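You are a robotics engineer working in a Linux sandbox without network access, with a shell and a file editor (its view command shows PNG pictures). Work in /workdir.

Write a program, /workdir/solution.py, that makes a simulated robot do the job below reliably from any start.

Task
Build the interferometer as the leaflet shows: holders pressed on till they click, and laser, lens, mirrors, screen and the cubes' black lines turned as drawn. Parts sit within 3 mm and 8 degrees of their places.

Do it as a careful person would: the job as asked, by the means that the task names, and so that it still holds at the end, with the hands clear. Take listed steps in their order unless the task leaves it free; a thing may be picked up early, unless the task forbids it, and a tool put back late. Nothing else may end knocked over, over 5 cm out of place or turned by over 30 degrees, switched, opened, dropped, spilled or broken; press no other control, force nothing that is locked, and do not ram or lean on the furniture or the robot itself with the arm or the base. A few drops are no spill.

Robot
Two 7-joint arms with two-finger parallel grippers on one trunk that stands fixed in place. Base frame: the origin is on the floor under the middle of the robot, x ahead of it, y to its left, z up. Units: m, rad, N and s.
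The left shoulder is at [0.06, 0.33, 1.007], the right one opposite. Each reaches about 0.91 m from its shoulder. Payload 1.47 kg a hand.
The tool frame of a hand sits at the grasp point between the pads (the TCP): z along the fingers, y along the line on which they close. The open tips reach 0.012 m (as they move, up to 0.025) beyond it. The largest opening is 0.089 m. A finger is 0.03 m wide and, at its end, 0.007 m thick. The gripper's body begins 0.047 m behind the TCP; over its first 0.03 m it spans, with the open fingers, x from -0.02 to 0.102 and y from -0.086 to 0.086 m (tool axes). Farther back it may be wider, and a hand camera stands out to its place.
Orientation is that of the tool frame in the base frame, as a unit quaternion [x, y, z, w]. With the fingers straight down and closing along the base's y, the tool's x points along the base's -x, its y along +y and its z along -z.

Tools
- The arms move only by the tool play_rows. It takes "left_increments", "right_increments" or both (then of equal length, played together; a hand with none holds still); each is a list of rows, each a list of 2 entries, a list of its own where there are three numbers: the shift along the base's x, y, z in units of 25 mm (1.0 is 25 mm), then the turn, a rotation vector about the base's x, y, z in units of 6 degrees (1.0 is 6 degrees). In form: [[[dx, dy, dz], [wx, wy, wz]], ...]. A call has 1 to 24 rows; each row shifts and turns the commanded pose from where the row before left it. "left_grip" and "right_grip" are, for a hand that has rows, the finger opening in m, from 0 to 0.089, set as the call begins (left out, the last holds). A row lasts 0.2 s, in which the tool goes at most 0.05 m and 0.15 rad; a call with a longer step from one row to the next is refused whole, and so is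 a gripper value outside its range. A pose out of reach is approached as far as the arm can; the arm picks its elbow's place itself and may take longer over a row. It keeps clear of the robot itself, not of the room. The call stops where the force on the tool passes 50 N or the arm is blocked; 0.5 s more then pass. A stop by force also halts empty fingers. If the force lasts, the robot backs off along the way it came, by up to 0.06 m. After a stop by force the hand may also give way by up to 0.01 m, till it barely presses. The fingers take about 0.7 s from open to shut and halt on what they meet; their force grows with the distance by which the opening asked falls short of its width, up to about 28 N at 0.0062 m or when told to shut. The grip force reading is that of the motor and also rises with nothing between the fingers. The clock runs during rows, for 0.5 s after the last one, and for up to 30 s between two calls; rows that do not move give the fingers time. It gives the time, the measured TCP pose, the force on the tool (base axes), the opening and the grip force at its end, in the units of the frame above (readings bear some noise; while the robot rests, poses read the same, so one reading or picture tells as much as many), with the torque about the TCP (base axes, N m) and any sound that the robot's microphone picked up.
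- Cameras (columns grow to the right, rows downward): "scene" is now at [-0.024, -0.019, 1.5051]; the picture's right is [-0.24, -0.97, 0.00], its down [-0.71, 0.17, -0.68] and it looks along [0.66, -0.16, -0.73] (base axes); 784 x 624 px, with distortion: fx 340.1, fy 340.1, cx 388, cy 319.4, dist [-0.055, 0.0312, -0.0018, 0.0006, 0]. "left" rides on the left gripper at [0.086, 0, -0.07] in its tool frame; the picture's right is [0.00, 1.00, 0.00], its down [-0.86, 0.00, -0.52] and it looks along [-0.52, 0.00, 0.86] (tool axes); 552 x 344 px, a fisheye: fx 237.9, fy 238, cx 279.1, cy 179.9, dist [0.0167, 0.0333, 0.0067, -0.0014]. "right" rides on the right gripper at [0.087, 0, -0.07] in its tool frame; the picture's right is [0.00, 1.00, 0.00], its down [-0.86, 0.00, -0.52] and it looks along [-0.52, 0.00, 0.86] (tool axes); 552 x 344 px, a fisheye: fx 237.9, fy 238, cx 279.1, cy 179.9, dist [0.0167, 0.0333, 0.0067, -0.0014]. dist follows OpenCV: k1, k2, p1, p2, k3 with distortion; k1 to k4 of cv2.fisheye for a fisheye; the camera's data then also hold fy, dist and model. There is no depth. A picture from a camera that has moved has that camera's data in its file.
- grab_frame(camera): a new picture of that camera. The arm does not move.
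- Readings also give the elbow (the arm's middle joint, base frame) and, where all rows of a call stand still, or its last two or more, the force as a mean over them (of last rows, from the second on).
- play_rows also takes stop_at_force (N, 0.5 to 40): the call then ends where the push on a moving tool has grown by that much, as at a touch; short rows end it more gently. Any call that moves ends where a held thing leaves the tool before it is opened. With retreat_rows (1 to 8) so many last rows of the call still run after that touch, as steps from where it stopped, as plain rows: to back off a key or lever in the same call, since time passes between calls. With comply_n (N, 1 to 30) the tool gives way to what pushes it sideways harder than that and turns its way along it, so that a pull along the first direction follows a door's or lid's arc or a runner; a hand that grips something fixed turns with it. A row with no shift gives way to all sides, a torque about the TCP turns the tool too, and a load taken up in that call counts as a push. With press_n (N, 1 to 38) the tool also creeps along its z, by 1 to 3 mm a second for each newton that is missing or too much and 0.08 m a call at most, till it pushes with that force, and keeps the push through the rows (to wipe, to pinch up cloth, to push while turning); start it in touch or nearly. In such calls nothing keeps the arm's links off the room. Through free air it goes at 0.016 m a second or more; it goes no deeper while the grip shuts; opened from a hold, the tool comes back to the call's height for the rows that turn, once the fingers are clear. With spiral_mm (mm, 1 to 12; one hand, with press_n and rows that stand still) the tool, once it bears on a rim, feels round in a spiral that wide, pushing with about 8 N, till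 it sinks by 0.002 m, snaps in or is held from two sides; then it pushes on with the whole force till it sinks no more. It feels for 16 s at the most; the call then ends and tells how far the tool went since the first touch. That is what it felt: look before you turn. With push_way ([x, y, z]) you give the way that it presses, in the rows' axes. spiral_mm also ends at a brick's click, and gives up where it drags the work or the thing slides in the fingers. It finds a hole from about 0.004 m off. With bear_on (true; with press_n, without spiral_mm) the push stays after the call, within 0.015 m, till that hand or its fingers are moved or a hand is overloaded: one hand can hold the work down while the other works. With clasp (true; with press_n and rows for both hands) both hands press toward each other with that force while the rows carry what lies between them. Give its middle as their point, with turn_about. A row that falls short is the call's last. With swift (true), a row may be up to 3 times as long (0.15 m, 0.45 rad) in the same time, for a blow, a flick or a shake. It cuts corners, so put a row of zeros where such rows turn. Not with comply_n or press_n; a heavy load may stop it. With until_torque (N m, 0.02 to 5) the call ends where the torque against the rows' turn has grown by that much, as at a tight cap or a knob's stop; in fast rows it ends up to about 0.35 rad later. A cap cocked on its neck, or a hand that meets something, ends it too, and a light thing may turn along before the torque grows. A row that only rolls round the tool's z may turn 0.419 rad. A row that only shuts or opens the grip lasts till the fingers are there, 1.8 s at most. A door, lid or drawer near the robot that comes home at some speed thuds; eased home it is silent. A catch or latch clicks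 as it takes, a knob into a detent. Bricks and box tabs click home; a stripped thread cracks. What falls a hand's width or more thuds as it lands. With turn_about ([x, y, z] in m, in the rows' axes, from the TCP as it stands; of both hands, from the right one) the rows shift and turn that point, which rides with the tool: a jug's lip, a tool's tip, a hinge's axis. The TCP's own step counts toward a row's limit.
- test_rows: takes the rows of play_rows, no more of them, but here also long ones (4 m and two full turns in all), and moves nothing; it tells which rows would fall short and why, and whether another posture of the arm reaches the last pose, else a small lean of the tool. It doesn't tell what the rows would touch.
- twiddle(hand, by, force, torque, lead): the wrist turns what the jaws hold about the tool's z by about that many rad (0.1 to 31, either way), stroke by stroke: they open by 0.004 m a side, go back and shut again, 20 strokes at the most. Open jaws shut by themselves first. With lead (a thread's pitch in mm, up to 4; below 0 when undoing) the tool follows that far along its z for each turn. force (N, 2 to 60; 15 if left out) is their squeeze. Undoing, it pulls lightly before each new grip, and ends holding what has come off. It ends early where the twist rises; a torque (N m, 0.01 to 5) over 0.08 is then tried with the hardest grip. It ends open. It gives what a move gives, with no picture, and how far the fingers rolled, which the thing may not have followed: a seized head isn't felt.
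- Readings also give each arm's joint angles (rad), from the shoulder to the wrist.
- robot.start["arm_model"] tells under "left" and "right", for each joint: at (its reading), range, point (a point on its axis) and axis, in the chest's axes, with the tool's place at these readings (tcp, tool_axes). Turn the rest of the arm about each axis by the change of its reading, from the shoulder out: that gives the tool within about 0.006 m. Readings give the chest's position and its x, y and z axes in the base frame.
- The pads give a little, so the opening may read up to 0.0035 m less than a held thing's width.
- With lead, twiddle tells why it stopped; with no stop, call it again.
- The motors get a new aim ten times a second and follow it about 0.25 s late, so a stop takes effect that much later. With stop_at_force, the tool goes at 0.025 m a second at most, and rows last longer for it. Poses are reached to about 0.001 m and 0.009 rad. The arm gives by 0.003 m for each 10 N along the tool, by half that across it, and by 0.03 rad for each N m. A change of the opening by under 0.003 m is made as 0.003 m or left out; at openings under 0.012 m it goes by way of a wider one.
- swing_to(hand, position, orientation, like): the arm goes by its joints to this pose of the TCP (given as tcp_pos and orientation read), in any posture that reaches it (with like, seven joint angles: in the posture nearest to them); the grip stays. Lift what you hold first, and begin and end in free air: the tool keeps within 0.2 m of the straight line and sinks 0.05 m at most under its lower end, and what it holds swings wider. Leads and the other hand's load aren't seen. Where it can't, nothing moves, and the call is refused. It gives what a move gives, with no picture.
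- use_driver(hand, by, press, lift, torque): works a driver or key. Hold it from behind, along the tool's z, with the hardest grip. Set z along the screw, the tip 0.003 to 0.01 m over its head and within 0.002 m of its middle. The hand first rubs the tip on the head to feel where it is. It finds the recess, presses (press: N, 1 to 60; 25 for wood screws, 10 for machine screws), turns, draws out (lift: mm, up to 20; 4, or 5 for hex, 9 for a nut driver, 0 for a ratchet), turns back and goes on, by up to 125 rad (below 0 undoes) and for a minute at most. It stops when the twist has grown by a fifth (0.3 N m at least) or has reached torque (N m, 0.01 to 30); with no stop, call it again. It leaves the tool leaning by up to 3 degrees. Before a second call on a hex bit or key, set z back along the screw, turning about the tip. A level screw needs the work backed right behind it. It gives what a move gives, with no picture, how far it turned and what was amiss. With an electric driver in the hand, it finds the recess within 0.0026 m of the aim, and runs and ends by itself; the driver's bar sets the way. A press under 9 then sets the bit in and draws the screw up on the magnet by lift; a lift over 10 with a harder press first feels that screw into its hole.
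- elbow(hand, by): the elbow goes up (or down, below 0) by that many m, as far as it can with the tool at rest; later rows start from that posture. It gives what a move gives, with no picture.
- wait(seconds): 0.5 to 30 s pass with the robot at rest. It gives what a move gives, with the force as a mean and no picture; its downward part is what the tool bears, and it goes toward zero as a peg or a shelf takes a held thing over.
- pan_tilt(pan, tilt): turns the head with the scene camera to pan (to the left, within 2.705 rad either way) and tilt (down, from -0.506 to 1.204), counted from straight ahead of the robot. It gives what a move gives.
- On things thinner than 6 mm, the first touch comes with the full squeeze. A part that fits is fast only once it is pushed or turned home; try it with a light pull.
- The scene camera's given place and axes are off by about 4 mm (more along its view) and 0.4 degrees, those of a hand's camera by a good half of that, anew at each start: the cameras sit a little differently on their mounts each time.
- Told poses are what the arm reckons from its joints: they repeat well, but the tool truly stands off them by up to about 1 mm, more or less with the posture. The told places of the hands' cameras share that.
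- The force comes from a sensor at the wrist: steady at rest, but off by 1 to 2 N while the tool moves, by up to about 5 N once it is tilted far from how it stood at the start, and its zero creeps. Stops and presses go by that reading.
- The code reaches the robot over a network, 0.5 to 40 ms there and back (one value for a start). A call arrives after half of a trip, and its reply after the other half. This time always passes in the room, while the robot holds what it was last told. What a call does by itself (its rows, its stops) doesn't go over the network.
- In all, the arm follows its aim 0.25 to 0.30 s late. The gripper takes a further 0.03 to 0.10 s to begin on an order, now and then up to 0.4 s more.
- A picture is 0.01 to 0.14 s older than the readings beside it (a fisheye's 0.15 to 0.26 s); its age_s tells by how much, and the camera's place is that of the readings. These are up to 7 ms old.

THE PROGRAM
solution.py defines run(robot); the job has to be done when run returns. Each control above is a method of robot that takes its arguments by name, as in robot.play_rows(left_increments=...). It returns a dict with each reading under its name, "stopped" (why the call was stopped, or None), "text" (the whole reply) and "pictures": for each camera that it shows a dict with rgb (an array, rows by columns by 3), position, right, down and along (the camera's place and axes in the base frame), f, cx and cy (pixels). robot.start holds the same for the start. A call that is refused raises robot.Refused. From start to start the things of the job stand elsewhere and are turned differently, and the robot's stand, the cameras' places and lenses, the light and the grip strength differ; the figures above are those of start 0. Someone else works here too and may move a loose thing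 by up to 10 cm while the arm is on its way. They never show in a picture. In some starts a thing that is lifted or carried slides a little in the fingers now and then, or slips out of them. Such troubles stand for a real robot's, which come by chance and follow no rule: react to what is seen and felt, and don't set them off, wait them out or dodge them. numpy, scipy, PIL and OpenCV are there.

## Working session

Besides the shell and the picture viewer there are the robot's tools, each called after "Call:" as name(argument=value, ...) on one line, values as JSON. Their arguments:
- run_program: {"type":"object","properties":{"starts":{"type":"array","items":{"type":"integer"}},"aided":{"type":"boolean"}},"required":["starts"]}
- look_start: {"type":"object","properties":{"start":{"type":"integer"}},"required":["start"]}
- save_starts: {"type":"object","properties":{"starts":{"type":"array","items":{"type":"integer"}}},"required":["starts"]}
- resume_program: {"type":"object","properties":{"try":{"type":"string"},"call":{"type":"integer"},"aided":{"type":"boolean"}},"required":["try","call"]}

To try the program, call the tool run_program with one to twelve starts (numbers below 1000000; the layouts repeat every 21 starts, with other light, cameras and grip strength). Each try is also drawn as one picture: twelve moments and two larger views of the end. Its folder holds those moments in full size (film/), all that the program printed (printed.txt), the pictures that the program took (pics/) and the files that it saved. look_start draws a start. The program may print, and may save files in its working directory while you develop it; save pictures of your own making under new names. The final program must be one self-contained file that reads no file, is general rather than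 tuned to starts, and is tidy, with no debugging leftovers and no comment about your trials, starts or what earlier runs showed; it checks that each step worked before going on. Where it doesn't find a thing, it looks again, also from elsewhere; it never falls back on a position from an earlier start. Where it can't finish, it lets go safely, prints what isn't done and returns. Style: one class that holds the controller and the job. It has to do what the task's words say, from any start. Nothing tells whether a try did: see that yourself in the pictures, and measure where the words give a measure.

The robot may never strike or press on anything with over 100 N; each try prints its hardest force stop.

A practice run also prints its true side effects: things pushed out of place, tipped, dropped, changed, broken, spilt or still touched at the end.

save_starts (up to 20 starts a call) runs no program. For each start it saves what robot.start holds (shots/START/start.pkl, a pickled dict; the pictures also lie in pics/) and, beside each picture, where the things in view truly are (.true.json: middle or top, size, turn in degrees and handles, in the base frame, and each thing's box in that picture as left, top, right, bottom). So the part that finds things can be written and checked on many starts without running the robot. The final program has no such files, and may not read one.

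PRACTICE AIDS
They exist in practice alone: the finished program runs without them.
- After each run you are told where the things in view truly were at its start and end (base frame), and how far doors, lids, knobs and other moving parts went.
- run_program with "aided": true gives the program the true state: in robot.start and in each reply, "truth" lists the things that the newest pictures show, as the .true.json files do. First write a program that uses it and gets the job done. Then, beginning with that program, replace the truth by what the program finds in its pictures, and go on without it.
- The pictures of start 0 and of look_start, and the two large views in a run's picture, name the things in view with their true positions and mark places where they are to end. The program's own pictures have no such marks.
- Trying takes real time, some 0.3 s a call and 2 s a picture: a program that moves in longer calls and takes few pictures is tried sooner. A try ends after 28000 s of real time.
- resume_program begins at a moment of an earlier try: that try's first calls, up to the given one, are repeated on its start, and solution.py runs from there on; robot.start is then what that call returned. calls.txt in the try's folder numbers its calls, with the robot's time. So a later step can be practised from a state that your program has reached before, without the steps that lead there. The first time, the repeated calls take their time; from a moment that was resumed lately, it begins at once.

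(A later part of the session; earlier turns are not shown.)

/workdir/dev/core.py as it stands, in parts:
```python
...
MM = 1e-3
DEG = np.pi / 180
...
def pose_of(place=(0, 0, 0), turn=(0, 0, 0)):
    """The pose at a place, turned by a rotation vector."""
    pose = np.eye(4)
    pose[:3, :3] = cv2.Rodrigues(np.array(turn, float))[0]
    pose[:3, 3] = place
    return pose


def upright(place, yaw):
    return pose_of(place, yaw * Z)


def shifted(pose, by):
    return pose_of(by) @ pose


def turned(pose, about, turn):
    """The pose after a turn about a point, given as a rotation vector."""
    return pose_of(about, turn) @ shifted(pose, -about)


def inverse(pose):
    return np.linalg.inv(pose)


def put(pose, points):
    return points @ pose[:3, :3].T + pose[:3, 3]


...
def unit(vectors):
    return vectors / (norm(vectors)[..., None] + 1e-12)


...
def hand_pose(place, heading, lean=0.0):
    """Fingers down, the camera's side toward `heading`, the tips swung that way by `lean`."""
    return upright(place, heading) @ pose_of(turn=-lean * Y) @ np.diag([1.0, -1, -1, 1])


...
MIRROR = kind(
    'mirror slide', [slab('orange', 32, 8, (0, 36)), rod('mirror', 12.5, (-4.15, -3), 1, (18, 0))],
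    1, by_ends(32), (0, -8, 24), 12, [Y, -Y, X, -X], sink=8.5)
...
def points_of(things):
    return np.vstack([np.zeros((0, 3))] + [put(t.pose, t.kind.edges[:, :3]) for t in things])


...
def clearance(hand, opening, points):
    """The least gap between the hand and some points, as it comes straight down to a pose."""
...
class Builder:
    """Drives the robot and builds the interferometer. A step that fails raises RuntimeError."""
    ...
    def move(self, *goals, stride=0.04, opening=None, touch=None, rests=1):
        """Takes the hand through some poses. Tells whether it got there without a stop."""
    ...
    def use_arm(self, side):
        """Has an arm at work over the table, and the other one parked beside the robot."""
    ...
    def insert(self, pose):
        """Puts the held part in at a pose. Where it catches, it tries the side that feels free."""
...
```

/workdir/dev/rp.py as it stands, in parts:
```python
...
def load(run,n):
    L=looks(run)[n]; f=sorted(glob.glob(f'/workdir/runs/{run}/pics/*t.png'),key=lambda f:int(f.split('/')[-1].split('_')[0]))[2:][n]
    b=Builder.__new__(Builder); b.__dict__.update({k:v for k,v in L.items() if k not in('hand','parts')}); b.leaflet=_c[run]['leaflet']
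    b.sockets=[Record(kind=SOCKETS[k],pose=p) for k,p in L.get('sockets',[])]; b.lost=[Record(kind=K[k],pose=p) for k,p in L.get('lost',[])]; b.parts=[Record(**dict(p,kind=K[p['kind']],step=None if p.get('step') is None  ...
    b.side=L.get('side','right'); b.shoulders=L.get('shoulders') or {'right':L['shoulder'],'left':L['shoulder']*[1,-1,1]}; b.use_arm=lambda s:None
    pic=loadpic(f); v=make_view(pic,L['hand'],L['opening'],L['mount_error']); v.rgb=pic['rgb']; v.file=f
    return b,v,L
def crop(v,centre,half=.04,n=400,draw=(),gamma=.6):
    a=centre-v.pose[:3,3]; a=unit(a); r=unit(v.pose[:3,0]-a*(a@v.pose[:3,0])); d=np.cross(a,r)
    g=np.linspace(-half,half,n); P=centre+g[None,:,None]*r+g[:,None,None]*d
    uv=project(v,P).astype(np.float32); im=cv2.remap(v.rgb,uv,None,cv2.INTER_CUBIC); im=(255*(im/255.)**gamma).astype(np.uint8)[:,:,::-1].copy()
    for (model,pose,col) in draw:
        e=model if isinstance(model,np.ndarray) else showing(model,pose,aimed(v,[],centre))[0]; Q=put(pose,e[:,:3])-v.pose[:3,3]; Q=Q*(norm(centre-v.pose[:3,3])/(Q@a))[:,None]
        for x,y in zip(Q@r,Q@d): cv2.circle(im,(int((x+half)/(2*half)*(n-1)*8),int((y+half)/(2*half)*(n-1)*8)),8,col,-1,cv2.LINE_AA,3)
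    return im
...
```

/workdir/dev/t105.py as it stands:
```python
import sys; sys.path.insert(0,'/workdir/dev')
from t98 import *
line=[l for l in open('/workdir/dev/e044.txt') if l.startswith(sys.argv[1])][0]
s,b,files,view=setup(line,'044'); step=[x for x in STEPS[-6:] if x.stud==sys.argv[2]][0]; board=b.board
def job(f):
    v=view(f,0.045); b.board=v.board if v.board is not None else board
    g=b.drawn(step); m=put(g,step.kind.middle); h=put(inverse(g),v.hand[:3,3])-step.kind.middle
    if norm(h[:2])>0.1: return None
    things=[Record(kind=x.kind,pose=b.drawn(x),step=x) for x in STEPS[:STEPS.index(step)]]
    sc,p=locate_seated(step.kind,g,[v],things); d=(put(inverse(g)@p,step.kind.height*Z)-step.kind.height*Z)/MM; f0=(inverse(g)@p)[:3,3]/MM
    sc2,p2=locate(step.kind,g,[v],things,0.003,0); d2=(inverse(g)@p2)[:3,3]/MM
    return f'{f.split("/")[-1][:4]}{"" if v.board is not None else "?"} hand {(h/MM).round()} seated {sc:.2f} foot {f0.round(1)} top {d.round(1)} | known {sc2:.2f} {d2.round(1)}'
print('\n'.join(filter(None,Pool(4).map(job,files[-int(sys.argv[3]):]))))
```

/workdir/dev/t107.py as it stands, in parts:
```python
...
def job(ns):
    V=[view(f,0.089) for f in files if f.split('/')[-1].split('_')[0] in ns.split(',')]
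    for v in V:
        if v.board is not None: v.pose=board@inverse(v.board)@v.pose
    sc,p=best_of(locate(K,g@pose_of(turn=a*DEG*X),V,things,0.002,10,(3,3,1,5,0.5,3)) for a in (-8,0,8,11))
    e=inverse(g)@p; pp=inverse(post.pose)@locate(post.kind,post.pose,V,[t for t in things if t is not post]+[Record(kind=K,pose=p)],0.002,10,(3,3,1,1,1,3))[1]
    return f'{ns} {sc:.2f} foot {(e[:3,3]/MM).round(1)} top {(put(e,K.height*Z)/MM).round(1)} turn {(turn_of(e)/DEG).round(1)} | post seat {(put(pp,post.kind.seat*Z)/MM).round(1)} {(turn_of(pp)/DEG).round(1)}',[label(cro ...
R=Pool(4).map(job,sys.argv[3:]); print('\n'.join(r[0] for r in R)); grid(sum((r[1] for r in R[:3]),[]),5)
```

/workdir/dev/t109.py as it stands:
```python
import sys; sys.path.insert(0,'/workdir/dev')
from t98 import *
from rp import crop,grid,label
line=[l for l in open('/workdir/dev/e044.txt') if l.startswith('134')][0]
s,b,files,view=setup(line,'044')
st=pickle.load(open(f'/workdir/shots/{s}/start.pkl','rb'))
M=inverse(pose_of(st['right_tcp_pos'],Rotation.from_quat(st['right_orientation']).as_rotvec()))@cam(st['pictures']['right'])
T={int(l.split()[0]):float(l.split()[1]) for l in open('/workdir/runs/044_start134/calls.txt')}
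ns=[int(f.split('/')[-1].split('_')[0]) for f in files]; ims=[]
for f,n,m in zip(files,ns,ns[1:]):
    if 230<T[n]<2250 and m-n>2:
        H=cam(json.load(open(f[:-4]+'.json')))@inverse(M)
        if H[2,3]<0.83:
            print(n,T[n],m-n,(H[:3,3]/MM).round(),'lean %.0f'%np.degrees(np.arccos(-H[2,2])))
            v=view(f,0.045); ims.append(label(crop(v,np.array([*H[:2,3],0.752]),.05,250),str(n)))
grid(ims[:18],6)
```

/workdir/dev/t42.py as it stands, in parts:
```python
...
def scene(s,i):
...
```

View /workdir/v/a.png

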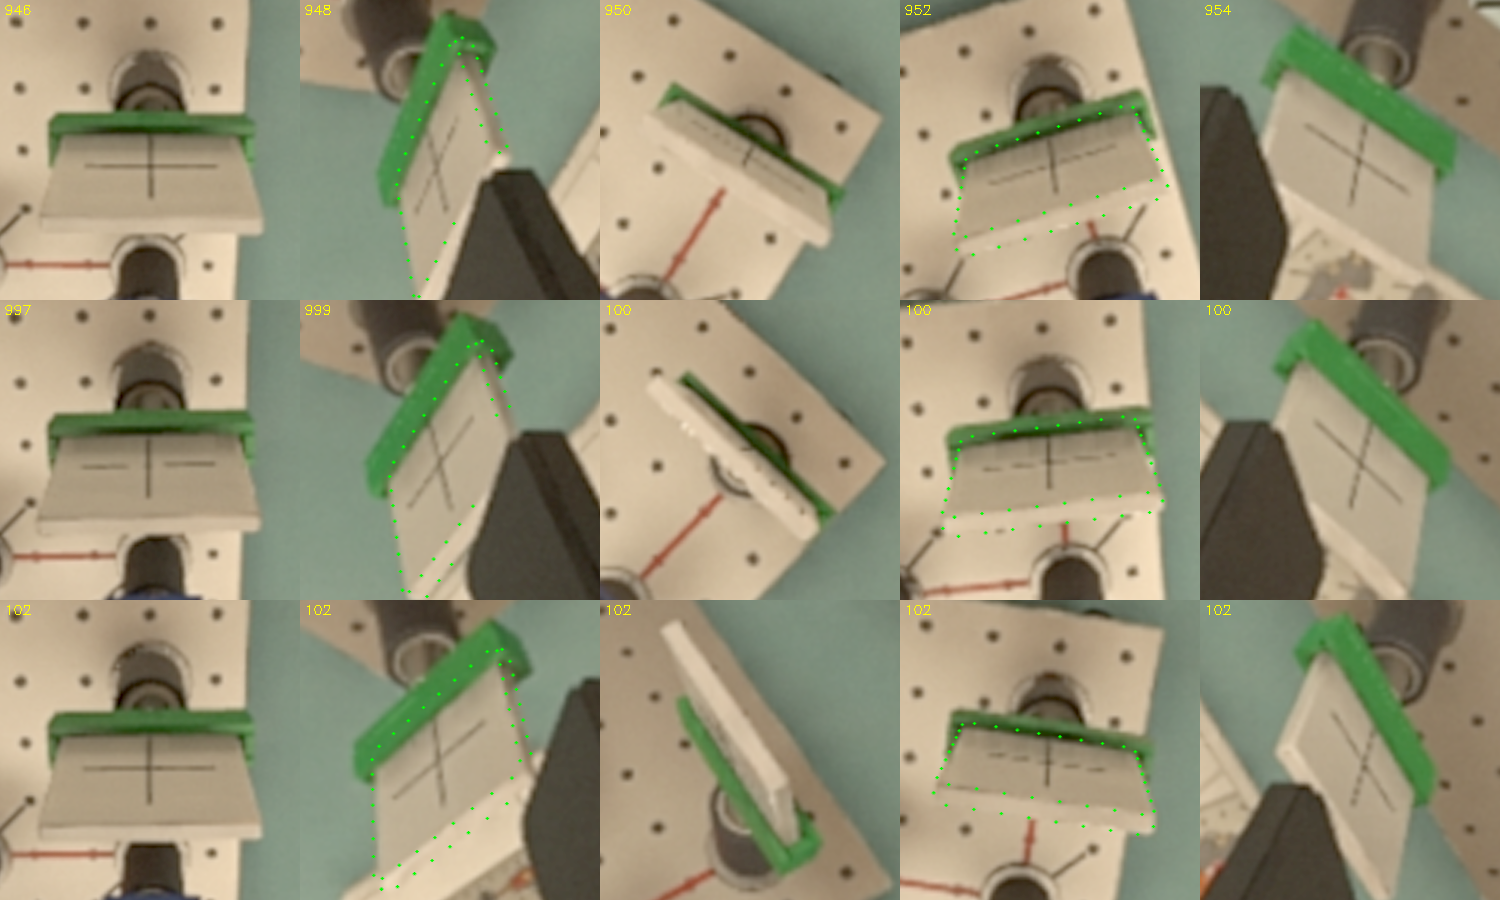

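```bash
cd /workdir && sed -i 's/230<T\[n\]<2250/370<T.get(n,0)<2300/; s/if H\[2,3\]<0.83/if H[2,3]<0.835/; s/,.05,250/,.07,250/' dev/t109.py && python3 dev/t109.py | tail -12; sed -n 1,45p dev/p2b.py
```

```text
230 621.3 6 [ 664. -472.  813.] lean 15
246 685.1 4 [ 653. -485.  819.] lean 54
260 739.8 4 [ 650. -485.  820.] lean 56
274 775.7 4 [ 651. -482.  819.] lean 56
287 846.3 8 [ 674. -459.  815.] lean 0
451 1467.3 4 [ 643. -478.  819.] lean 56
465 1520.2 5 [ 646. -480.  820.] lean 55
479 1589.8 5 [ 645. -479.  819.] lean 55
493 1649.6 4 [ 645. -479.  818.] lean 55
506 1692.0 7 [ 667. -448.  818.] lean 12
672 2258.3 4 [ 643. -481.  818.] lean 55
685 2298.7 4 [ 642. -483.  820.] lean 55


# ---------------------------------------------------------------- the arm

UPPER_ARM, FOREARM, FOREARM_SLANT = 0.2977, 0.3512, 12.75 * DEG
WRIST_BACK, WRIST_ASIDE, FULL_STRETCH = 0.2468, 0.076, 0.64
PAD_SPOTS = lattice(np.arange(-14, 15) * MM, np.r_[1:6, 6:17:2] * MM).T[:2]
LEANS = np.array([hand_pose(0 * Z, 0, lean * DEG) for lean in range(0, 360, 6)])


def posture(shoulder, hand):
    """With the elbow up: the wrist's distance from the shoulder, its bend and its roll."""
    fingers = hand[:3, 2]
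    flange = hand[:3, 3] - WRIST_BACK * fingers - shoulder
    forearm = unit(flange * [1, 1, 0])
    for _ in range(4):
        aside = unit(forearm - (forearm @ fingers) * fingers)
        wrist = flange - WRIST_ASIDE * aside
        stretch, line = norm(wrist), unit(wrist)
        dip = FOREARM_SLANT + np.arccos(min(
            (stretch ** 2 + FOREARM ** 2 - UPPER_ARM ** 2) / (2 * stretch * FOREARM), 1))
        forearm = np.cos(dip) * line + np.sin(dip) * unit(line[2] * line - Z)
    bend = np.arccos(forearm @ fingers) * np.sign(aside[:2] @ flange[:2])
    return stretch, bend, np.arctan2(aside @ hand[:3, 1], aside @ hand[:3, 0])


def strain(shoulder, hand):
    """How awkward a pose is for the arm: 0 is easy, infinite is out of the question."""
    stretch, bend, roll = posture(shoulder, hand)
    if stretch > FULL_STRETCH or bend < 10 * DEG or abs(roll) > 160 * DEG:
        return np.inf
    return (max(0, stretch - 0.620) / 0.01 + max(0, 28 - bend / DEG) / 6
            + (abs(roll) / np.pi) ** 2)


def clearance(hand, opening, points):
    """The least gap between the hand and some points, as it comes straight down to a pose."""
    points = points[(norm(points - hand[:3, 3]) < 0.3) & (points[:, 2] > hand[2, 3] - 0.045)]
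    boxes = hand_boxes(opening)
    local = put(inverse(hand), np.vstack([points - drop * Z for drop in (0, 0.012, 0.03, 0.055)]))
    local = local[(np.abs(local - [0.03, 0, -0.14]) < [0.09, 0.11, 0.18]).all(1)]
    beyond = np.abs(local[:, None] - boxes.mean(1)) - (boxes[:, 1] - boxes[:, 0]) / 2
    return norm(np.maximum(beyond, 0)).min(initial=1.0)
```

View /workdir/v/a.png

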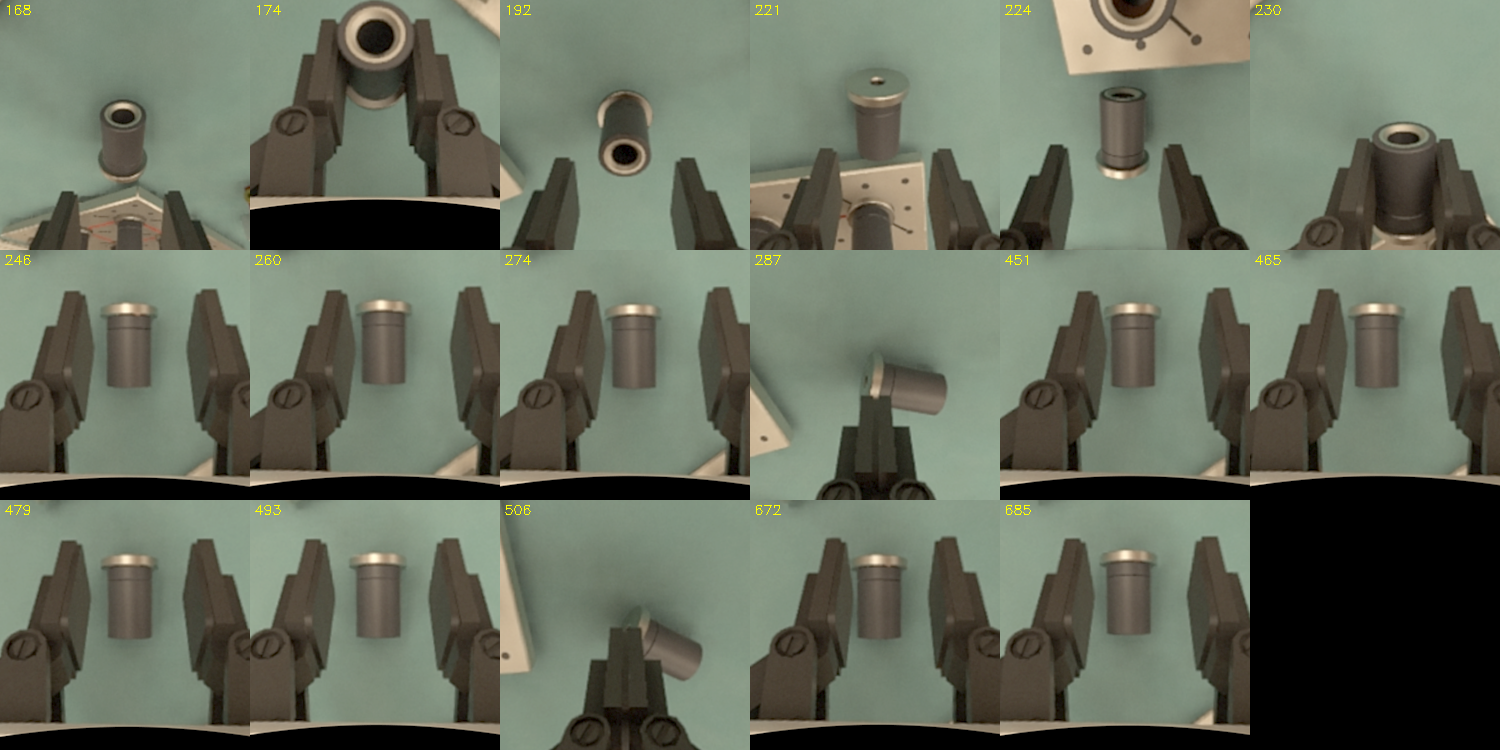

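```bash
cd /workdir && sed -n 240,250p runs/044_start134/calls.txt; cat > solution.py <<'EOF'
import numpy as np
def run(robot):
    r = robot.start
    print('\n'.join(l for l in r['text'].split('\n') if not l.startswith(('left', 'chest', 'head'))))
    robot.grab_frame(camera='right'); robot.grab_frame(camera='scene')
    for i in range(3):
        r = robot.play_rows(right_increments=[[[0,0,-0.08],[0,0,0]]]+[[[0,0,0],[0,0,0]]]*2)
        print(r['right_tcp_pos'], r['right_force'], r['right_torque'], r['stopped'])
EOF
```

```text
240 674.8 s grab_frame
241 677.8 s play_rows
242 677.8 s grab_frame
243 680.6 s play_rows
244 680.6 s grab_frame
245 685.1 s play_rows
246 685.1 s grab_frame
247 720.0 s play_rows
248 720.1 s grab_frame
249 722.6 s play_rows
250 723.7 s play_rows
```

Call:
resume_program(try="044_start134", call=244)

```text
start 134: the program ran to its end; ended at 684 s after 5 calls; force stops 2, the hardest at 50 N; side effects: none; picture: runs/046_start134/film.png
truly, at the start (base frame, m): breadboard middle [0.741, -0.235, 0.752], turned -86.0 degrees; laser cradle middle [0.719, 0.075, 0.773], turned -89.0 degrees; lens post middle [0.72, -0.015, 0.785], turned -89.0 degrees; cube table middle [0.576, -0.017, 0.773], turned -89.0 degrees; kinematic mount middle [0.658, -0.016, 0.783], turned -89.0 degrees; kinematic mount middle [0.657, 0.074, 0.783], turned -89.0 degrees; cube table middle [0.792, -0.014, 0.773], turned -89.0 degrees; screen clip middle [0.575, 0.073, 0.775], turned -89.0 degrees; laser module middle [0.549, -0.317, 0.752], turned -69.0 degrees; beam splitter cube middle [0.557, -0.102, 0.752], turned -109.0 degrees; mirror slide middle [0.599, -0.584, 0.763], turned -89.0 degrees; beam splitter cube middle [0.572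, -0.248, 0.752], turned -80.0 degrees; mirror slide middle [0.664, -0.583, 0.763], turned -89.0 degrees; viewing screen middle [0.729, -0.582, 0.77], turned -89.0 degrees; click-on post holder middle [0.562, -0.441, 0.761], turned -118.0 degrees; click-on post holder middle [0.633, -0.429, 0.761], turned -103.0 degrees
truly, at the end (base frame, m): breadboard middle [0.741, -0.235, 0.752], turned -86.0 degrees; laser cradle middle [0.719, 0.075, 0.773], turned -89.0 degrees; lens post middle [0.72, -0.015, 0.785], turned -89.0 degrees; cube table middle [0.576, -0.017, 0.773], turned -89.0 degrees; kinematic mount middle [0.658, -0.016, 0.783], turned -89.0 degrees; kinematic mount middle [0.657, 0.074, 0.783], turned -89.0 degrees; cube table middle [0.792, -0.014, 0.773], turned -89.0 degrees; screen clip middle [0.575, 0.073, 0.775], turned -89.0 degrees; laser module middle [0.549, -0.317, 0.752], turned -69.0 degrees; beam splitter cube middle [0.557, -0.102, 0.752], turned -109.0 degrees; mirror slide middle [0.599, -0.584, 0.763], turned -91.0 degrees; beam splitter cube middle [0.572, -0.248, 0.752], turned -80.0 degrees; mirror slide middle [0.664, -0.583, 0.763], turned -89.0 degrees; viewing screen middle [0.729, -0.582, 0.77], turned -89.0 degrees; click-on post holder middle [0.661, -0.204, 0.778], turned -88.0 degrees; click-on post holder middle [0.673, -0.353, 0.778], turned -45.0 degrees
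taken
[0.6899, -0.4785, 0.8629] [0.6, 0.4, 0.0] [-0.06, 0.11, 0.02] None
[0.69, -0.4786, 0.861] [0.6, 0.2, -0.3] [-0.04, 0.1, 0.02] None
[0.69, -0.4785, 0.8589] [0.7, 0.5, 0.1] [-0.08, 0.13, 0.02] None
```

Call:
resume_program(try="044_start134", call=249)

```text
start 134: the program ran to its end; ended at 726 s after 5 calls; force stops 0; side effects: mz holder5 is still touched; picture: runs/047_start134/film.png
truly, at the start (base frame, m): breadboard middle [0.741, -0.235, 0.752], turned -86.0 degrees; laser cradle middle [0.719, 0.075, 0.773], turned -89.0 degrees; lens post middle [0.72, -0.015, 0.785], turned -89.0 degrees; cube table middle [0.576, -0.017, 0.773], turned -89.0 degrees; kinematic mount middle [0.658, -0.016, 0.783], turned -89.0 degrees; kinematic mount middle [0.657, 0.074, 0.783], turned -89.0 degrees; cube table middle [0.792, -0.014, 0.773], turned -89.0 degrees; screen clip middle [0.575, 0.073, 0.775], turned -89.0 degrees; laser module middle [0.549, -0.317, 0.752], turned -69.0 degrees; beam splitter cube middle [0.557, -0.102, 0.752], turned -109.0 degrees; mirror slide middle [0.599, -0.584, 0.763], turned -89.0 degrees; beam splitter cube middle [0.572, -0.248, 0.752], turned -80.0 degrees; mirror slide middle [0.664, -0.583, 0.763], turned -89.0 degrees; viewing screen middle [0.729, -0.582, 0.77], turned -89.0 degrees; click-on post holder middle [0.562, -0.441, 0.761], turned -118.0 degrees; click-on post holder middle [0.633, -0.429, 0.761], turned -103.0 degrees
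truly, at the end (base frame, m): breadboard middle [0.741, -0.235, 0.752], turned -86.0 degrees; laser cradle middle [0.719, 0.075, 0.773], turned -89.0 degrees; lens post middle [0.72, -0.015, 0.785], turned -89.0 degrees; cube table middle [0.576, -0.017, 0.773], turned -89.0 degrees; kinematic mount middle [0.658, -0.016, 0.783], turned -89.0 degrees; kinematic mount middle [0.657, 0.074, 0.783], turned -89.0 degrees; cube table middle [0.792, -0.014, 0.773], turned -89.0 degrees; screen clip middle [0.575, 0.073, 0.775], turned -89.0 degrees; laser module middle [0.549, -0.317, 0.752], turned -69.0 degrees; beam splitter cube middle [0.557, -0.102, 0.752], turned -109.0 degrees; mirror slide middle [0.599, -0.584, 0.763], turned -91.0 degrees; beam splitter cube middle [0.572, -0.248, 0.752], turned -80.0 degrees; mirror slide middle [0.664, -0.583, 0.763], turned -89.0 degrees; viewing screen middle [0.729, -0.582, 0.77], turned -89.0 degrees; click-on post holder middle [0.661, -0.204, 0.778], turned -88.0 degrees; click-on post holder middle [0.673, -0.353, 0.778], turned -45.0 degrees
time_s: 722.6
right_tcp_pos: [0.6743, -0.4594, 0.7961]
right_orientation: [0.991, -0.136, 0.002, 0.003]
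right_force: [0.8, 0.7, -0.2]
right_torque: [-0.11, 0.13, 0.01]
right_width: 0.0
right_grip_force: 22.9
right_joint angles: [-0.271, 0.724, 0.082, 1.511, -0.077, 0.904, 0.11]
right_elbow: [0.286, -0.388, 1.1918]
right joints allow a turn about the tool's z of: [3.316, -3.491]
stops so far: 2, the hardest at 50 N
stopped in row 9 (right hand): the force on the tool changed by as much as was asked; the commanded pose now lies on the row's line, as far along as the tool got
[0.6744, -0.459, 0.7961] [0.1, 0.6, 3.0] [-0.03, 0.12, 0.01] None
[0.6746, -0.4588, 0.796] [0.0, 1.2, 5.6] [-0.05, 0.12, 0.03] None
[0.6754, -0.4579, 0.7956] [-1.2, 1.9, 8.4] [0.02, 0.17, 0.0] None
```

```bash
cd /workdir && python3 - <<'EOF'
import glob
fs=sorted(glob.glob('runs/044_start134/pics/*.png'),key=lambda f:int(f.split('/')[-1].split('_')[0]))[3:]
C=[l.split() for l in open('runs/044_start134/calls.txt')]; G=[c for c in C if c[3]=='grab_frame']
print(len(fs),len(G))
for f,g in zip(fs,G):
    if f.split('/')[-1][:4] in ('246_','260_','274_','287_','938_','946_','930_','931_','932_','933_','934_'): print(f,g)
EOF
```

```text
399 399
runs/044_start134/pics/246_right.png ['210', '545.9', 's', 'grab_frame']
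runs/044_start134/pics/260_right.png ['223', '605.5', 's', 'grab_frame']
runs/044_start134/pics/274_right.png ['236', '665.2', 's', 'grab_frame']
runs/044_start134/pics/287_right.png ['248', '720.1', 's', 'grab_frame']
runs/044_start134/pics/932_right.png ['870', '2627.8', 's', 'grab_frame']
runs/044_start134/pics/934_right.png ['872', '2632.1', 's', 'grab_frame']
runs/044_start134/pics/938_right.png ['876', '2640.8', 's', 'grab_frame']
runs/044_start134/pics/946_right.png ['884', '2652.7', 's', 'grab_frame']
```

Call:
resume_program(try="044_start134", call=211)

```text
start 134: the program ran to its end; ended at 552 s after 5 calls; force stops 2, the hardest at 50 N; side effects: mz mirror0 is still touched; picture: runs/048_start134/film.png
truly, at the start (base frame, m): breadboard middle [0.741, -0.235, 0.752], turned -86.0 degrees; laser cradle middle [0.719, 0.075, 0.773], turned -89.0 degrees; lens post middle [0.72, -0.015, 0.785], turned -89.0 degrees; cube table middle [0.576, -0.017, 0.773], turned -89.0 degrees; kinematic mount middle [0.658, -0.016, 0.783], turned -89.0 degrees; kinematic mount middle [0.657, 0.074, 0.783], turned -89.0 degrees; cube table middle [0.792, -0.014, 0.773], turned -89.0 degrees; screen clip middle [0.575, 0.073, 0.775], turned -89.0 degrees; laser module middle [0.549, -0.317, 0.752], turned -69.0 degrees; beam splitter cube middle [0.557, -0.102, 0.752], turned -109.0 degrees; mirror slide middle [0.599, -0.584, 0.763], turned -89.0 degrees; beam splitter cube middle [0.572, -0.248, 0.752], turned -80.0 degrees; mirror slide middle [0.664, -0.583, 0.763], turned -89.0 degrees; viewing screen middle [0.729, -0.582, 0.77], turned -89.0 degrees; click-on post holder middle [0.562, -0.441, 0.761], turned -118.0 degrees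; click-on post holder middle [0.633, -0.429, 0.761], turned -103.0 degrees
truly, at the end (base frame, m): breadboard middle [0.741, -0.235, 0.752], turned -86.0 degrees; laser cradle middle [0.719, 0.075, 0.773], turned -89.0 degrees; lens post middle [0.72, -0.015, 0.785], turned -89.0 degrees; cube table middle [0.576, -0.017, 0.773], turned -89.0 degrees; kinematic mount middle [0.658, -0.016, 0.783], turned -89.0 degrees; kinematic mount middle [0.657, 0.074, 0.783], turned -89.0 degrees; cube table middle [0.792, -0.014, 0.773], turned -89.0 degrees; screen clip middle [0.575, 0.073, 0.775], turned -89.0 degrees; laser module middle [0.549, -0.317, 0.752], turned -69.0 degrees; beam splitter cube middle [0.557, -0.102, 0.752], turned -109.0 degrees; mirror slide middle [0.6, -0.584, 0.763], turned -90.0 degrees; beam splitter cube middle [0.572, -0.248, 0.752], turned -80.0 degrees; mirror slide middle [0.664, -0.583, 0.763], turned -89.0 degrees; viewing screen middle [0.729, -0.582, 0.77], turned -89.0 degrees; click-on post holder middle [0.661, -0.204, 0.778], turned -88.0 degrees; click-on post holder middle [0.673, -0.353, 0.778], turned -45.0 degrees
time_s: 548.7
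right_tcp_pos: [0.6552, -0.4854, 0.7775]
right_orientation: [0.763, 0.459, 0.422, -0.17]
right_force: [1.1, 0.3, 0.7]
right_torque: [-0.08, 0.13, 0.03]
right_width: 0.0389
right_grip_force: 0.0
right_joint angles: [-1.22, 1.028, 0.881, 1.77, 0.398, 0.609, -2.072]
right_elbow: [0.19, -0.568, 1.1298]
right joints allow a turn about the tool's z of: [5.411, -1.745]
stops so far: 2, the hardest at 50 N
stopped in row 11 (right hand): the force on the tool changed by as much as was asked; the commanded pose now lies on the row's line, as far along as the tool got
[0.6557, -0.4855, 0.7773] [0.8, 0.6, 2.5] [-0.24, 0.19, -0.03] None
[0.6558, -0.4855, 0.7765] [0.8, 0.8, 5.2] [-0.46, 0.35, -0.02] None
[0.6562, -0.4857, 0.7757] [0.6, 1.2, 5.8] [-0.52, 0.4, -0.02] None
```

```bash
cd /workdir && cp dev/final044.py solution.py; grep -n "def hand_boxes" -B22 -A14 dev/p1.py | cut -d- -f2- | cut -c1-110; python3 - <<'EOF'
import sys; sys.path.insert(0,'dev')
from core import *
H=pose_of([0.6552,-0.4854,0.7775],Rotation.from_quat([0.763,0.459,0.422,-0.17]).as_rotvec())
for x,y in ((0.599,-0.584),(0.664,-0.583)):
    p=Record(kind=MIRROR,pose=upright((x,y,0.745),-90*DEG)); P=points_of([p]); L=put(inverse(H),put(p.pose,MIRROR.corners))
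    print((L[np.argsort(-L[:,0])][:4]/MM).round(1).tolist(), clearance(H,0.039,P), clearance(shifted(H,-0.012*Z),0.039,P))
print(np.degrees(np.arccos(-H[2,2])),H[:3,0])
EOF
```

```text
def tip_length(opening):
    """How far the fingers reach past the TCP."""
    return np.interp(opening / MM, [20, 33, 58, 75, 89], [25, 24.5, 21, 16.5, 12]) * MM


def finger_boxes(opening):
    """The fingers, from their tips up, as boxes (lowest and highest corner) in the tool frame."""
    gap, tip, boxes = opening / 2 / MM, tip_length(opening) / MM, []
    for start, end, thick in ((0, 6, 8), (6, 13, 10), (13, 26, 13), (26, 40, 17), (40, 50, 28),
                              (50, 60, 39), (60, 95, 50)):
        boxes.append([(-15, gap, tip - end), (15, gap + thick, tip - start)])
        boxes.append([(-15, -gap - thick, tip - end), (15, -gap, tip - start)])
    return np.array(boxes) * MM


def corners_of(boxes):
    """The corners of a box or of several, as rows."""
    return boxes[..., list(np.ndindex(2, 2, 2)), [0, 1, 2]].reshape(-1, 3)


391:def hand_boxes(opening):
    return np.vstack([finger_boxes(opening), BODY_BOXES])


def moved_planes(pose, planes):
    normals = planes[..., :3] @ pose[:3, :3].T
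    return np.dstack([normals, planes[..., 3] + normals @ pose[:3, 3]])


# ---------------------------------------------------------------- pictures

LIKE = 0.27  # the least likeness at which a part counts as seen
UNMARKED = 0.3  # the marking that speaks neither for a pose nor against it


[[-54.8, -0.6, -81.0], [-56.6, -7.3, -84.9], [-67.6, -2.0, -87.0], [-67.7, -3.9, -83.6]] 0.013262338748232218 0.0036603608198960483
[[-39.8, 53.7, -48.6], [-41.6, 47.0, -52.5], [-52.6, 52.3, -54.7], [-52.7, 50.4, -51.3]] 0.01567531138697487 0.003937968990756881
54.128930200683584 [0.22234091 0.55704647 0.80016483]
```

```bash
cd /workdir && grep -n "BODY_BOXES =" -B2 -A5 dev/p1.py; ls runs/048_start134/film runs/048_start134/pics | tail -22; python3 - <<'EOF'
from PIL import Image
import glob
f=sorted(glob.glob('/workdir/runs/048_start134/pics/*scene.png'))[-1]; im=Image.open(f); print(f,im.size)
im.crop((380,250,620,430)).resize((960,720),Image.BICUBIC).save('/workdir/v/s048.png')
EOF
```

```text
364-WIDE_OPEN = 0.089
365-CAMERA = np.array([87, 0, -70]) * MM
366:BODY_BOXES = np.array([[(-22, -56, -77), (22, 56, -47)], [(-42, -60, -170), (42, 60, -77)],
367-                       [(68, -18, -100), (104, 18, -60)], [(42, -9, -130), (80, 9, -85)],
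368-                       [(-45, -45, -290), (45, 45, -170)]]) * MM
369-
370-
371-def tip_length(opening):
runs/048_start134/film:
00_0s.png
01_19s.png
02_73s.png
03_92s.png
04_122s.png
05_146s.png
06_185s.png
07_261s.png
08_327s.png
09_398s.png
10_511s.png
11_552s.png

runs/048_start134/pics:
249_right.json
249_right.png
250_scene.json
250_scene.png
/workdir/runs/048_start134/pics/250_scene.png (784, 624)
```

View /workdir/v/s048.png

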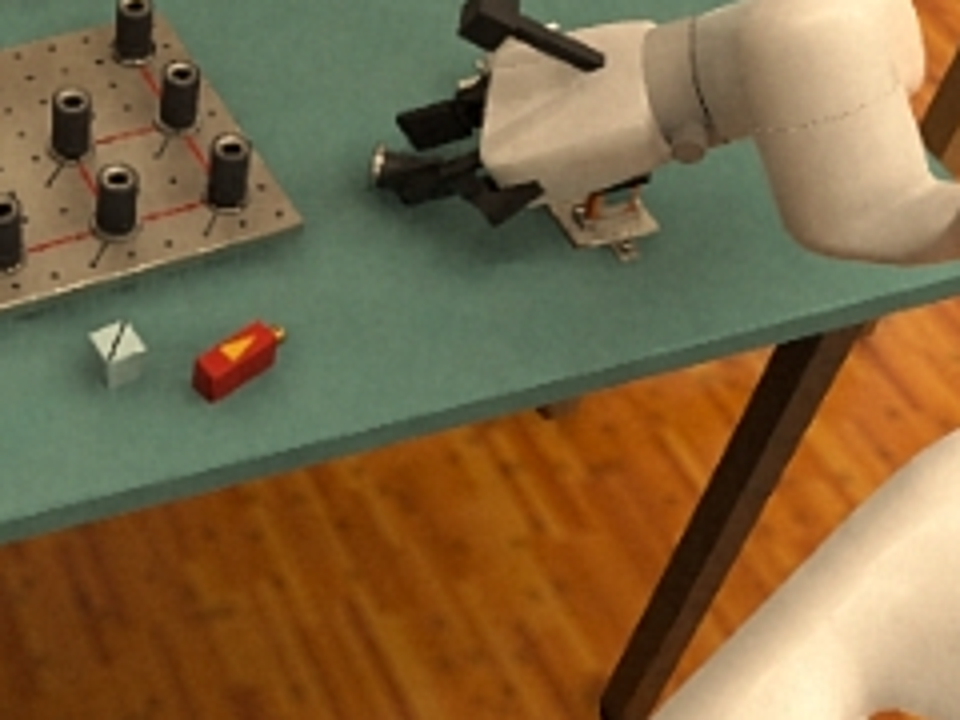

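```bash
cd /workdir && cat dev/core.py - > solution.py <<'EOF'


def run(robot):
    import pickle
    b = Builder(robot); b.use_arm('right'); out = []
    place = np.array([0.45, -0.2, 1.12]); eye = np.array(robot.start['pictures']['scene']['position']); bearing = np.arctan2(*(place - eye)[1::-1])
    robot.pan_tilt(pan=float(bearing), tilt=0.45)
    for h in (90, 0, -90):
        hand = turned(hand_pose(place, bearing + h * DEG), place, 25 * DEG * np.cross(Z, unit((place - eye) * [1, 1, 0])))
        print(b.move(hand, rests=4))
        out.append((b.hand(), robot.grab_frame(camera='scene')['pictures']['scene']))
    pickle.dump(out, open('hand.pkl', 'wb'))
EOF
```

```text
(no output)
```

Call:
resume_program(try="044_start134", call=1)

```text
start 134: the program crashed; ended at 9 s after 2 calls; force stops 0; side effects: none; picture: runs/049_start134/film.png
truly, at the start (base frame, m): breadboard middle [0.741, -0.235, 0.752], turned -86.0 degrees; laser cradle middle [0.719, 0.075, 0.773], turned -89.0 degrees; lens post middle [0.72, -0.015, 0.785], turned -89.0 degrees; cube table middle [0.576, -0.017, 0.773], turned -89.0 degrees; kinematic mount middle [0.658, -0.016, 0.783], turned -89.0 degrees; kinematic mount middle [0.657, 0.074, 0.783], turned -89.0 degrees; cube table middle [0.792, -0.014, 0.773], turned -89.0 degrees; screen clip middle [0.575, 0.073, 0.775], turned -89.0 degrees; laser module middle [0.549, -0.317, 0.752], turned -69.0 degrees; beam splitter cube middle [0.557, -0.102, 0.752], turned -109.0 degrees; mirror slide middle [0.599, -0.584, 0.763], turned -89.0 degrees; beam splitter cube middle [0.572, -0.248, 0.752], turned -80.0 degrees; mirror slide middle [0.664, -0.583, 0.763], turned -89.0 degrees; viewing screen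 middle [0.729, -0.582, 0.77], turned -89.0 degrees; click-on post holder middle [0.562, -0.441, 0.761], turned -118.0 degrees; click-on post holder middle [0.633, -0.429, 0.761], turned -103.0 degrees
truly, at the end (base frame, m): breadboard middle [0.741, -0.235, 0.752], turned -86.0 degrees; laser cradle middle [0.719, 0.075, 0.773], turned -89.0 degrees; lens post middle [0.72, -0.015, 0.785], turned -89.0 degrees; cube table middle [0.576, -0.017, 0.773], turned -89.0 degrees; kinematic mount middle [0.658, -0.016, 0.783], turned -89.0 degrees; kinematic mount middle [0.657, 0.074, 0.783], turned -89.0 degrees; cube table middle [0.792, -0.014, 0.773], turned -89.0 degrees; screen clip middle [0.575, 0.073, 0.775], turned -89.0 degrees; laser module middle [0.549, -0.317, 0.752], turned -69.0 degrees; beam splitter cube middle [0.557, -0.102, 0.752], turned -109.0 degrees; mirror slide middle [0.599, -0.584, 0.763], turned -89.0 degrees; beam splitter cube middle [0.572, -0.248, 0.752], turned -80.0 degrees; mirror slide middle [0.664, -0.583, 0.763], turned -89.0 degrees; viewing screen middle [0.729, -0.582, 0.77], turned -89.0 degrees; click-on post holder middle [0.562, -0.441, 0.761], turned -118.0 degrees; click-on post holder middle [0.633, -0.429, 0.761], turned -103.0 degrees
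Traceback (most recent call last):
  File "solution.py", line 2151, in run
    place = np.array([0.45, -0.2, 1.12]); eye = np.array(robot.start['pictures']['scene']['position']); bearing = np.arctan2(*(place - eye)[1::-1])
                                                         ~~~~~~~~~~~~~~~~~~~~~~~^^^^^^^^^
KeyError: 'scene'
```

```bash
cd /workdir && sed -i "s/np.array(robot.start\['pictures'\]\['scene'\]\['position'\])/np.array([-0.024, -0.019, 1.505])/; s/place = np.array(\[0.45, -0.2, 1.12\])/place = np.array([0.42, -0.05, 1.14])/" solution.py; tail -9 solution.py | head -3
```

```text
    import pickle
    b = Builder(robot); b.use_arm('right'); out = []
    place = np.array([0.42, -0.05, 1.14]); eye = np.array([-0.024, -0.019, 1.505]); bearing = np.arctan2(*(place - eye)[1::-1])
```

Call:
resume_program(try="044_start134", call=1)

```text
start 134: the program ran to its end; ended at 22 s after 9 calls; force stops 0; side effects: none; picture: runs/050_start134/film.png
truly, at the start (base frame, m): breadboard middle [0.741, -0.235, 0.752], turned -86.0 degrees; laser cradle middle [0.719, 0.075, 0.773], turned -89.0 degrees; lens post middle [0.72, -0.015, 0.785], turned -89.0 degrees; cube table middle [0.576, -0.017, 0.773], turned -89.0 degrees; kinematic mount middle [0.658, -0.016, 0.783], turned -89.0 degrees; kinematic mount middle [0.657, 0.074, 0.783], turned -89.0 degrees; cube table middle [0.792, -0.014, 0.773], turned -89.0 degrees; screen clip middle [0.575, 0.073, 0.775], turned -89.0 degrees; laser module middle [0.549, -0.317, 0.752], turned -69.0 degrees; beam splitter cube middle [0.557, -0.102, 0.752], turned -109.0 degrees; mirror slide middle [0.599, -0.584, 0.763], turned -89.0 degrees; beam splitter cube middle [0.572, -0.248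, 0.752], turned -80.0 degrees; mirror slide middle [0.664, -0.583, 0.763], turned -89.0 degrees; viewing screen middle [0.729, -0.582, 0.77], turned -89.0 degrees; click-on post holder middle [0.562, -0.441, 0.761], turned -118.0 degrees; click-on post holder middle [0.633, -0.429, 0.761], turned -103.0 degrees
truly, at the end (base frame, m): breadboard middle [0.741, -0.235, 0.752], turned -86.0 degrees; laser cradle middle [0.719, 0.075, 0.773], turned -89.0 degrees; lens post middle [0.72, -0.015, 0.785], turned -89.0 degrees; cube table middle [0.576, -0.017, 0.773], turned -89.0 degrees; kinematic mount middle [0.658, -0.016, 0.783], turned -89.0 degrees; kinematic mount middle [0.657, 0.074, 0.783], turned -89.0 degrees; cube table middle [0.792, -0.014, 0.773], turned -89.0 degrees; screen clip middle [0.575, 0.073, 0.775], turned -89.0 degrees; laser module middle [0.549, -0.317, 0.752], turned -69.0 degrees; beam splitter cube middle [0.557, -0.102, 0.752], turned -109.0 degrees; mirror slide middle [0.599, -0.584, 0.763], turned -89.0 degrees; beam splitter cube middle [0.572, -0.248, 0.752], turned -80.0 degrees; mirror slide middle [0.664, -0.583, 0.763], turned -89.0 degrees; viewing screen middle [0.729, -0.582, 0.77], turned -89.0 degrees; click-on post holder middle [0.562, -0.441, 0.761], turned -118.0 degrees; click-on post holder middle [0.633, -0.429, 0.761], turned -103.0 degrees
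True
True
True
```

```bash
cd /workdir && cp dev/final044.py solution.py; cat > dev/t110.py <<'EOF'
import sys,pickle; sys.path.insert(0,'/workdir/dev')
from core import *
D=pickle.load(open('/workdir/runs/050_start134/hand.pkl','rb')); ims=[]
for i,(H,p) in enumerate(D):
    R=np.c_[p['right'],p['down'],p['along']]; eye=put(inverse(H),np.array(p['position'])); print((eye/MM).round())
    u,w=np.meshgrid(np.arange(-110,110,.5),np.arange(-250,30,.5))
    P=np.dstack([u*0-50,u,w] if i==1 else [u,u*0,w])*MM
    Q=(put(H,P)-p['position'])@R; K=np.array([[p['f'],0,p['cx']],[0,p.get('fy',p['f']),p['cy']],[0,0,1]])
    uv=cv2.projectPoints(Q.reshape(-1,3),np.zeros(3),np.zeros(3),K,np.array(p['dist'],float))[0].reshape(*u.shape,2).astype(np.float32)
    im=cv2.remap(p['rgb'],uv,None,cv2.INTER_CUBIC); im=(255*(im/255.)**.6).astype(np.uint8)[:,:,::-1].copy()
    for a in range(-100,101,20):
        cv2.putText(im,str(a),(2*(a+110)-12,12),0,.35,(0,255,255),1)
        for c in range(-240,21,20): cv2.circle(im,(2*(a+110),2*(c+250)),1,(0,255,255),-1); cv2.putText(im,str(c),(0,2*(c+250)-3),0,.35,(0,255,255),1)
    ims.append(im)
cv2.imwrite('/workdir/v/b.png',np.hstack(ims))
EOF
python3 dev/t110.py
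```

```text
[  16. -559. -178.]
[-559.  -15. -176.]
[ -17.  558. -181.]
```

View /workdir/v/b.png

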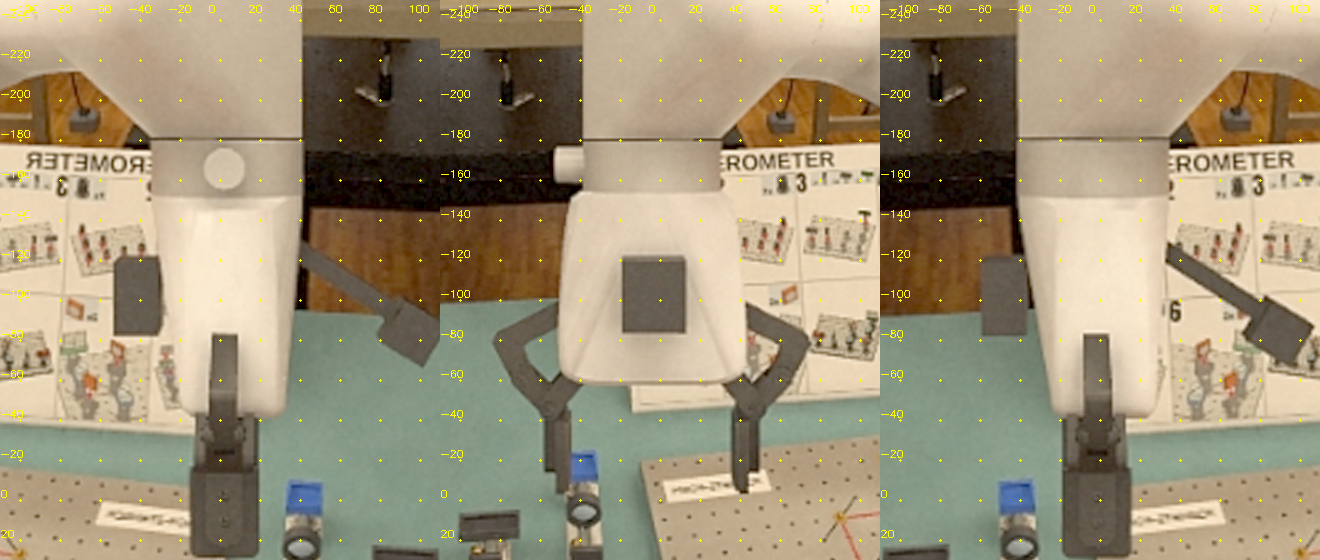

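```bash
cd /workdir && sed -i 's/for a in (-8,0,8,11)/for a in (-8,-3,0,8,11)/; s/for r in R\[:3\]/for r in R[:2]/' dev/t107.py && python3 dev/t107.py 133 "near mirror" 426,428,430,432,434 451,453,455,457,460 476,478,480,482,485 521,523,525,527; python3 dev/t105.py 133 "far mirror" 60 | cut -c1-130 | head -12; grep -n "^def locate(" -A16 dev/p2.py | cut -d- -f2-
```

```text
426,428,430,432,434 0.66 foot [0.8 2.7 0.3] top [ 0.3  3.4 36.3] turn [-1.2 -0.7 -0.9] | post seat [ 0.7  1.8 50.3] [-1.6 -0.4 -1.1]
451,453,455,457,460 0.64 foot [0.9 2.6 0.3] top [ 0.4  3.6 36.3] turn [-1.5 -0.9 -1.6] | post seat [ 0.4  1.8 50.5] [-1.3  0.4 -1.8]
476,478,480,482,485 0.60 foot [1.  2.3 0.4] top [ 0.5  3.  36.4] turn [-1.1 -0.8 -1.4] | post seat [ 0.4  1.6 50.4] [-0.8  0.1 -0.8]
521,523,525,527 0.66 foot [0.3 0.7 0.1] top [ 0.   1.1 36.1] turn [-0.5 -0.4  1.2] | post seat [ 0.1  1.  49.9] [0.7 0.5 0.8]
303_ hand [ 53. -52.  56.] seated 0.20 foot [2.9 1.1 0. ] top [ 1.1  5.8 -0.4] | known 0.00 [ 0.6 -5.5  0. ]
314_ hand [ 53. -53.  51.] seated 0.17 foot [0.3 3.4 0. ] top [0.3 3.4 0. ] | known 0.00 [ 0.6 -5.4  0. ]
321_ hand [-53. -54.  57.] seated 0.22 foot [-1.7 -4.3  2.2] top [-1.7  0.8  1.8] | known 0.00 [ 0.6 -5.2  0. ]
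327_ hand [-54. -54.  51.] seated 0.11 foot [-1.6  1.3  0. ] top [-1.6  1.3  0. ] | known 0.00 [ 0.5 -5.   0. ]
367_ hand [ -0. -11.  61.] seated 0.19 foot [ 0.2 -2.5 -0.1] top [ 0.3 -7.5 -0.4] | known 0.01 [-1.1 -1.4  0. ]
374_ hand [  0. -10.  62.] seated 0.71 foot [-0.5  2.6 -0.1] top [-0.6  7.6 -0.5] | known 0.73 [-0.6  7.9  0.1]
376_ hand [-26.  -4.  83.] seated 0.51 foot [ 0.8  2.4 -0.9] top [ 0.8  7.6 -1.2] | known 0.47 [-0.3  6.  -0. ]
378_ hand [ 28. -39. 105.] seated 0.50 foot [-1.7 -0.3  0.5] top [-3.   4.4  0.2] | known 0.47 [-3.4  4.8 -0. ]
380_ hand [ 3. 12. 86.] seated 0.70 foot [-0.8  2.1 -0.6] top [-0.9  7.1 -1. ] | known 0.67 [-0.7  7.5 -0. ]
382_ hand [ 11. -34.  83.] seated 0.63 foot [-1.1  2.5 -0. ] top [-1.1  7.6 -0.4] | known 0.64 [-0.4  7.4 -0. ]
385_ hand [ -0. -12.  66.] seated 0.74 foot [0.  2.1 2.3] top [-0.   7.2  1.9] | known 0.72 [-1.2  7.2  0.1]
389_ hand [ -0. -21.  67.] seated 0.68 foot [-1.   0.7  0.1] top [-1.   0.7  0.1] | known 0.60 [ 5.2  0.8 -0. ]
69:def locate(model, pose, views, things, reach, swing, spread=RESTING):
    """The score and pose of the best match within `reach` and `swing` degrees of a pose."""
    rim = pose[2, 3] + model.sink if model in RACKED and is_standing(pose) else 0.0
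    views = [aimed(view, things, put(pose, model.middle), rim) for view in views]
    if abs(pose[2, 2]) > 0.99:
        swing = min(swing, 180 / model.ways) if model.ways else 0
    poses = spun(model, pose, np.arange(-swing, swing + 1, 10))
    score, pose = best_match(model, poses, views, reach)
    if score < 0.2:
        return score, pose
    pose = best_match(model, spun(model, pose, (-5, -2.5, 0, 2.5, 5)), views, 2 * MM)[1]
    pose = fit_part(model, pose, views, spread)
    return likeness(model, pose, views)[0], pose


def stances(model, seat):
    """The poses of a part in a seat: a slide may lean, and a mirror may face the wrong way."""
```

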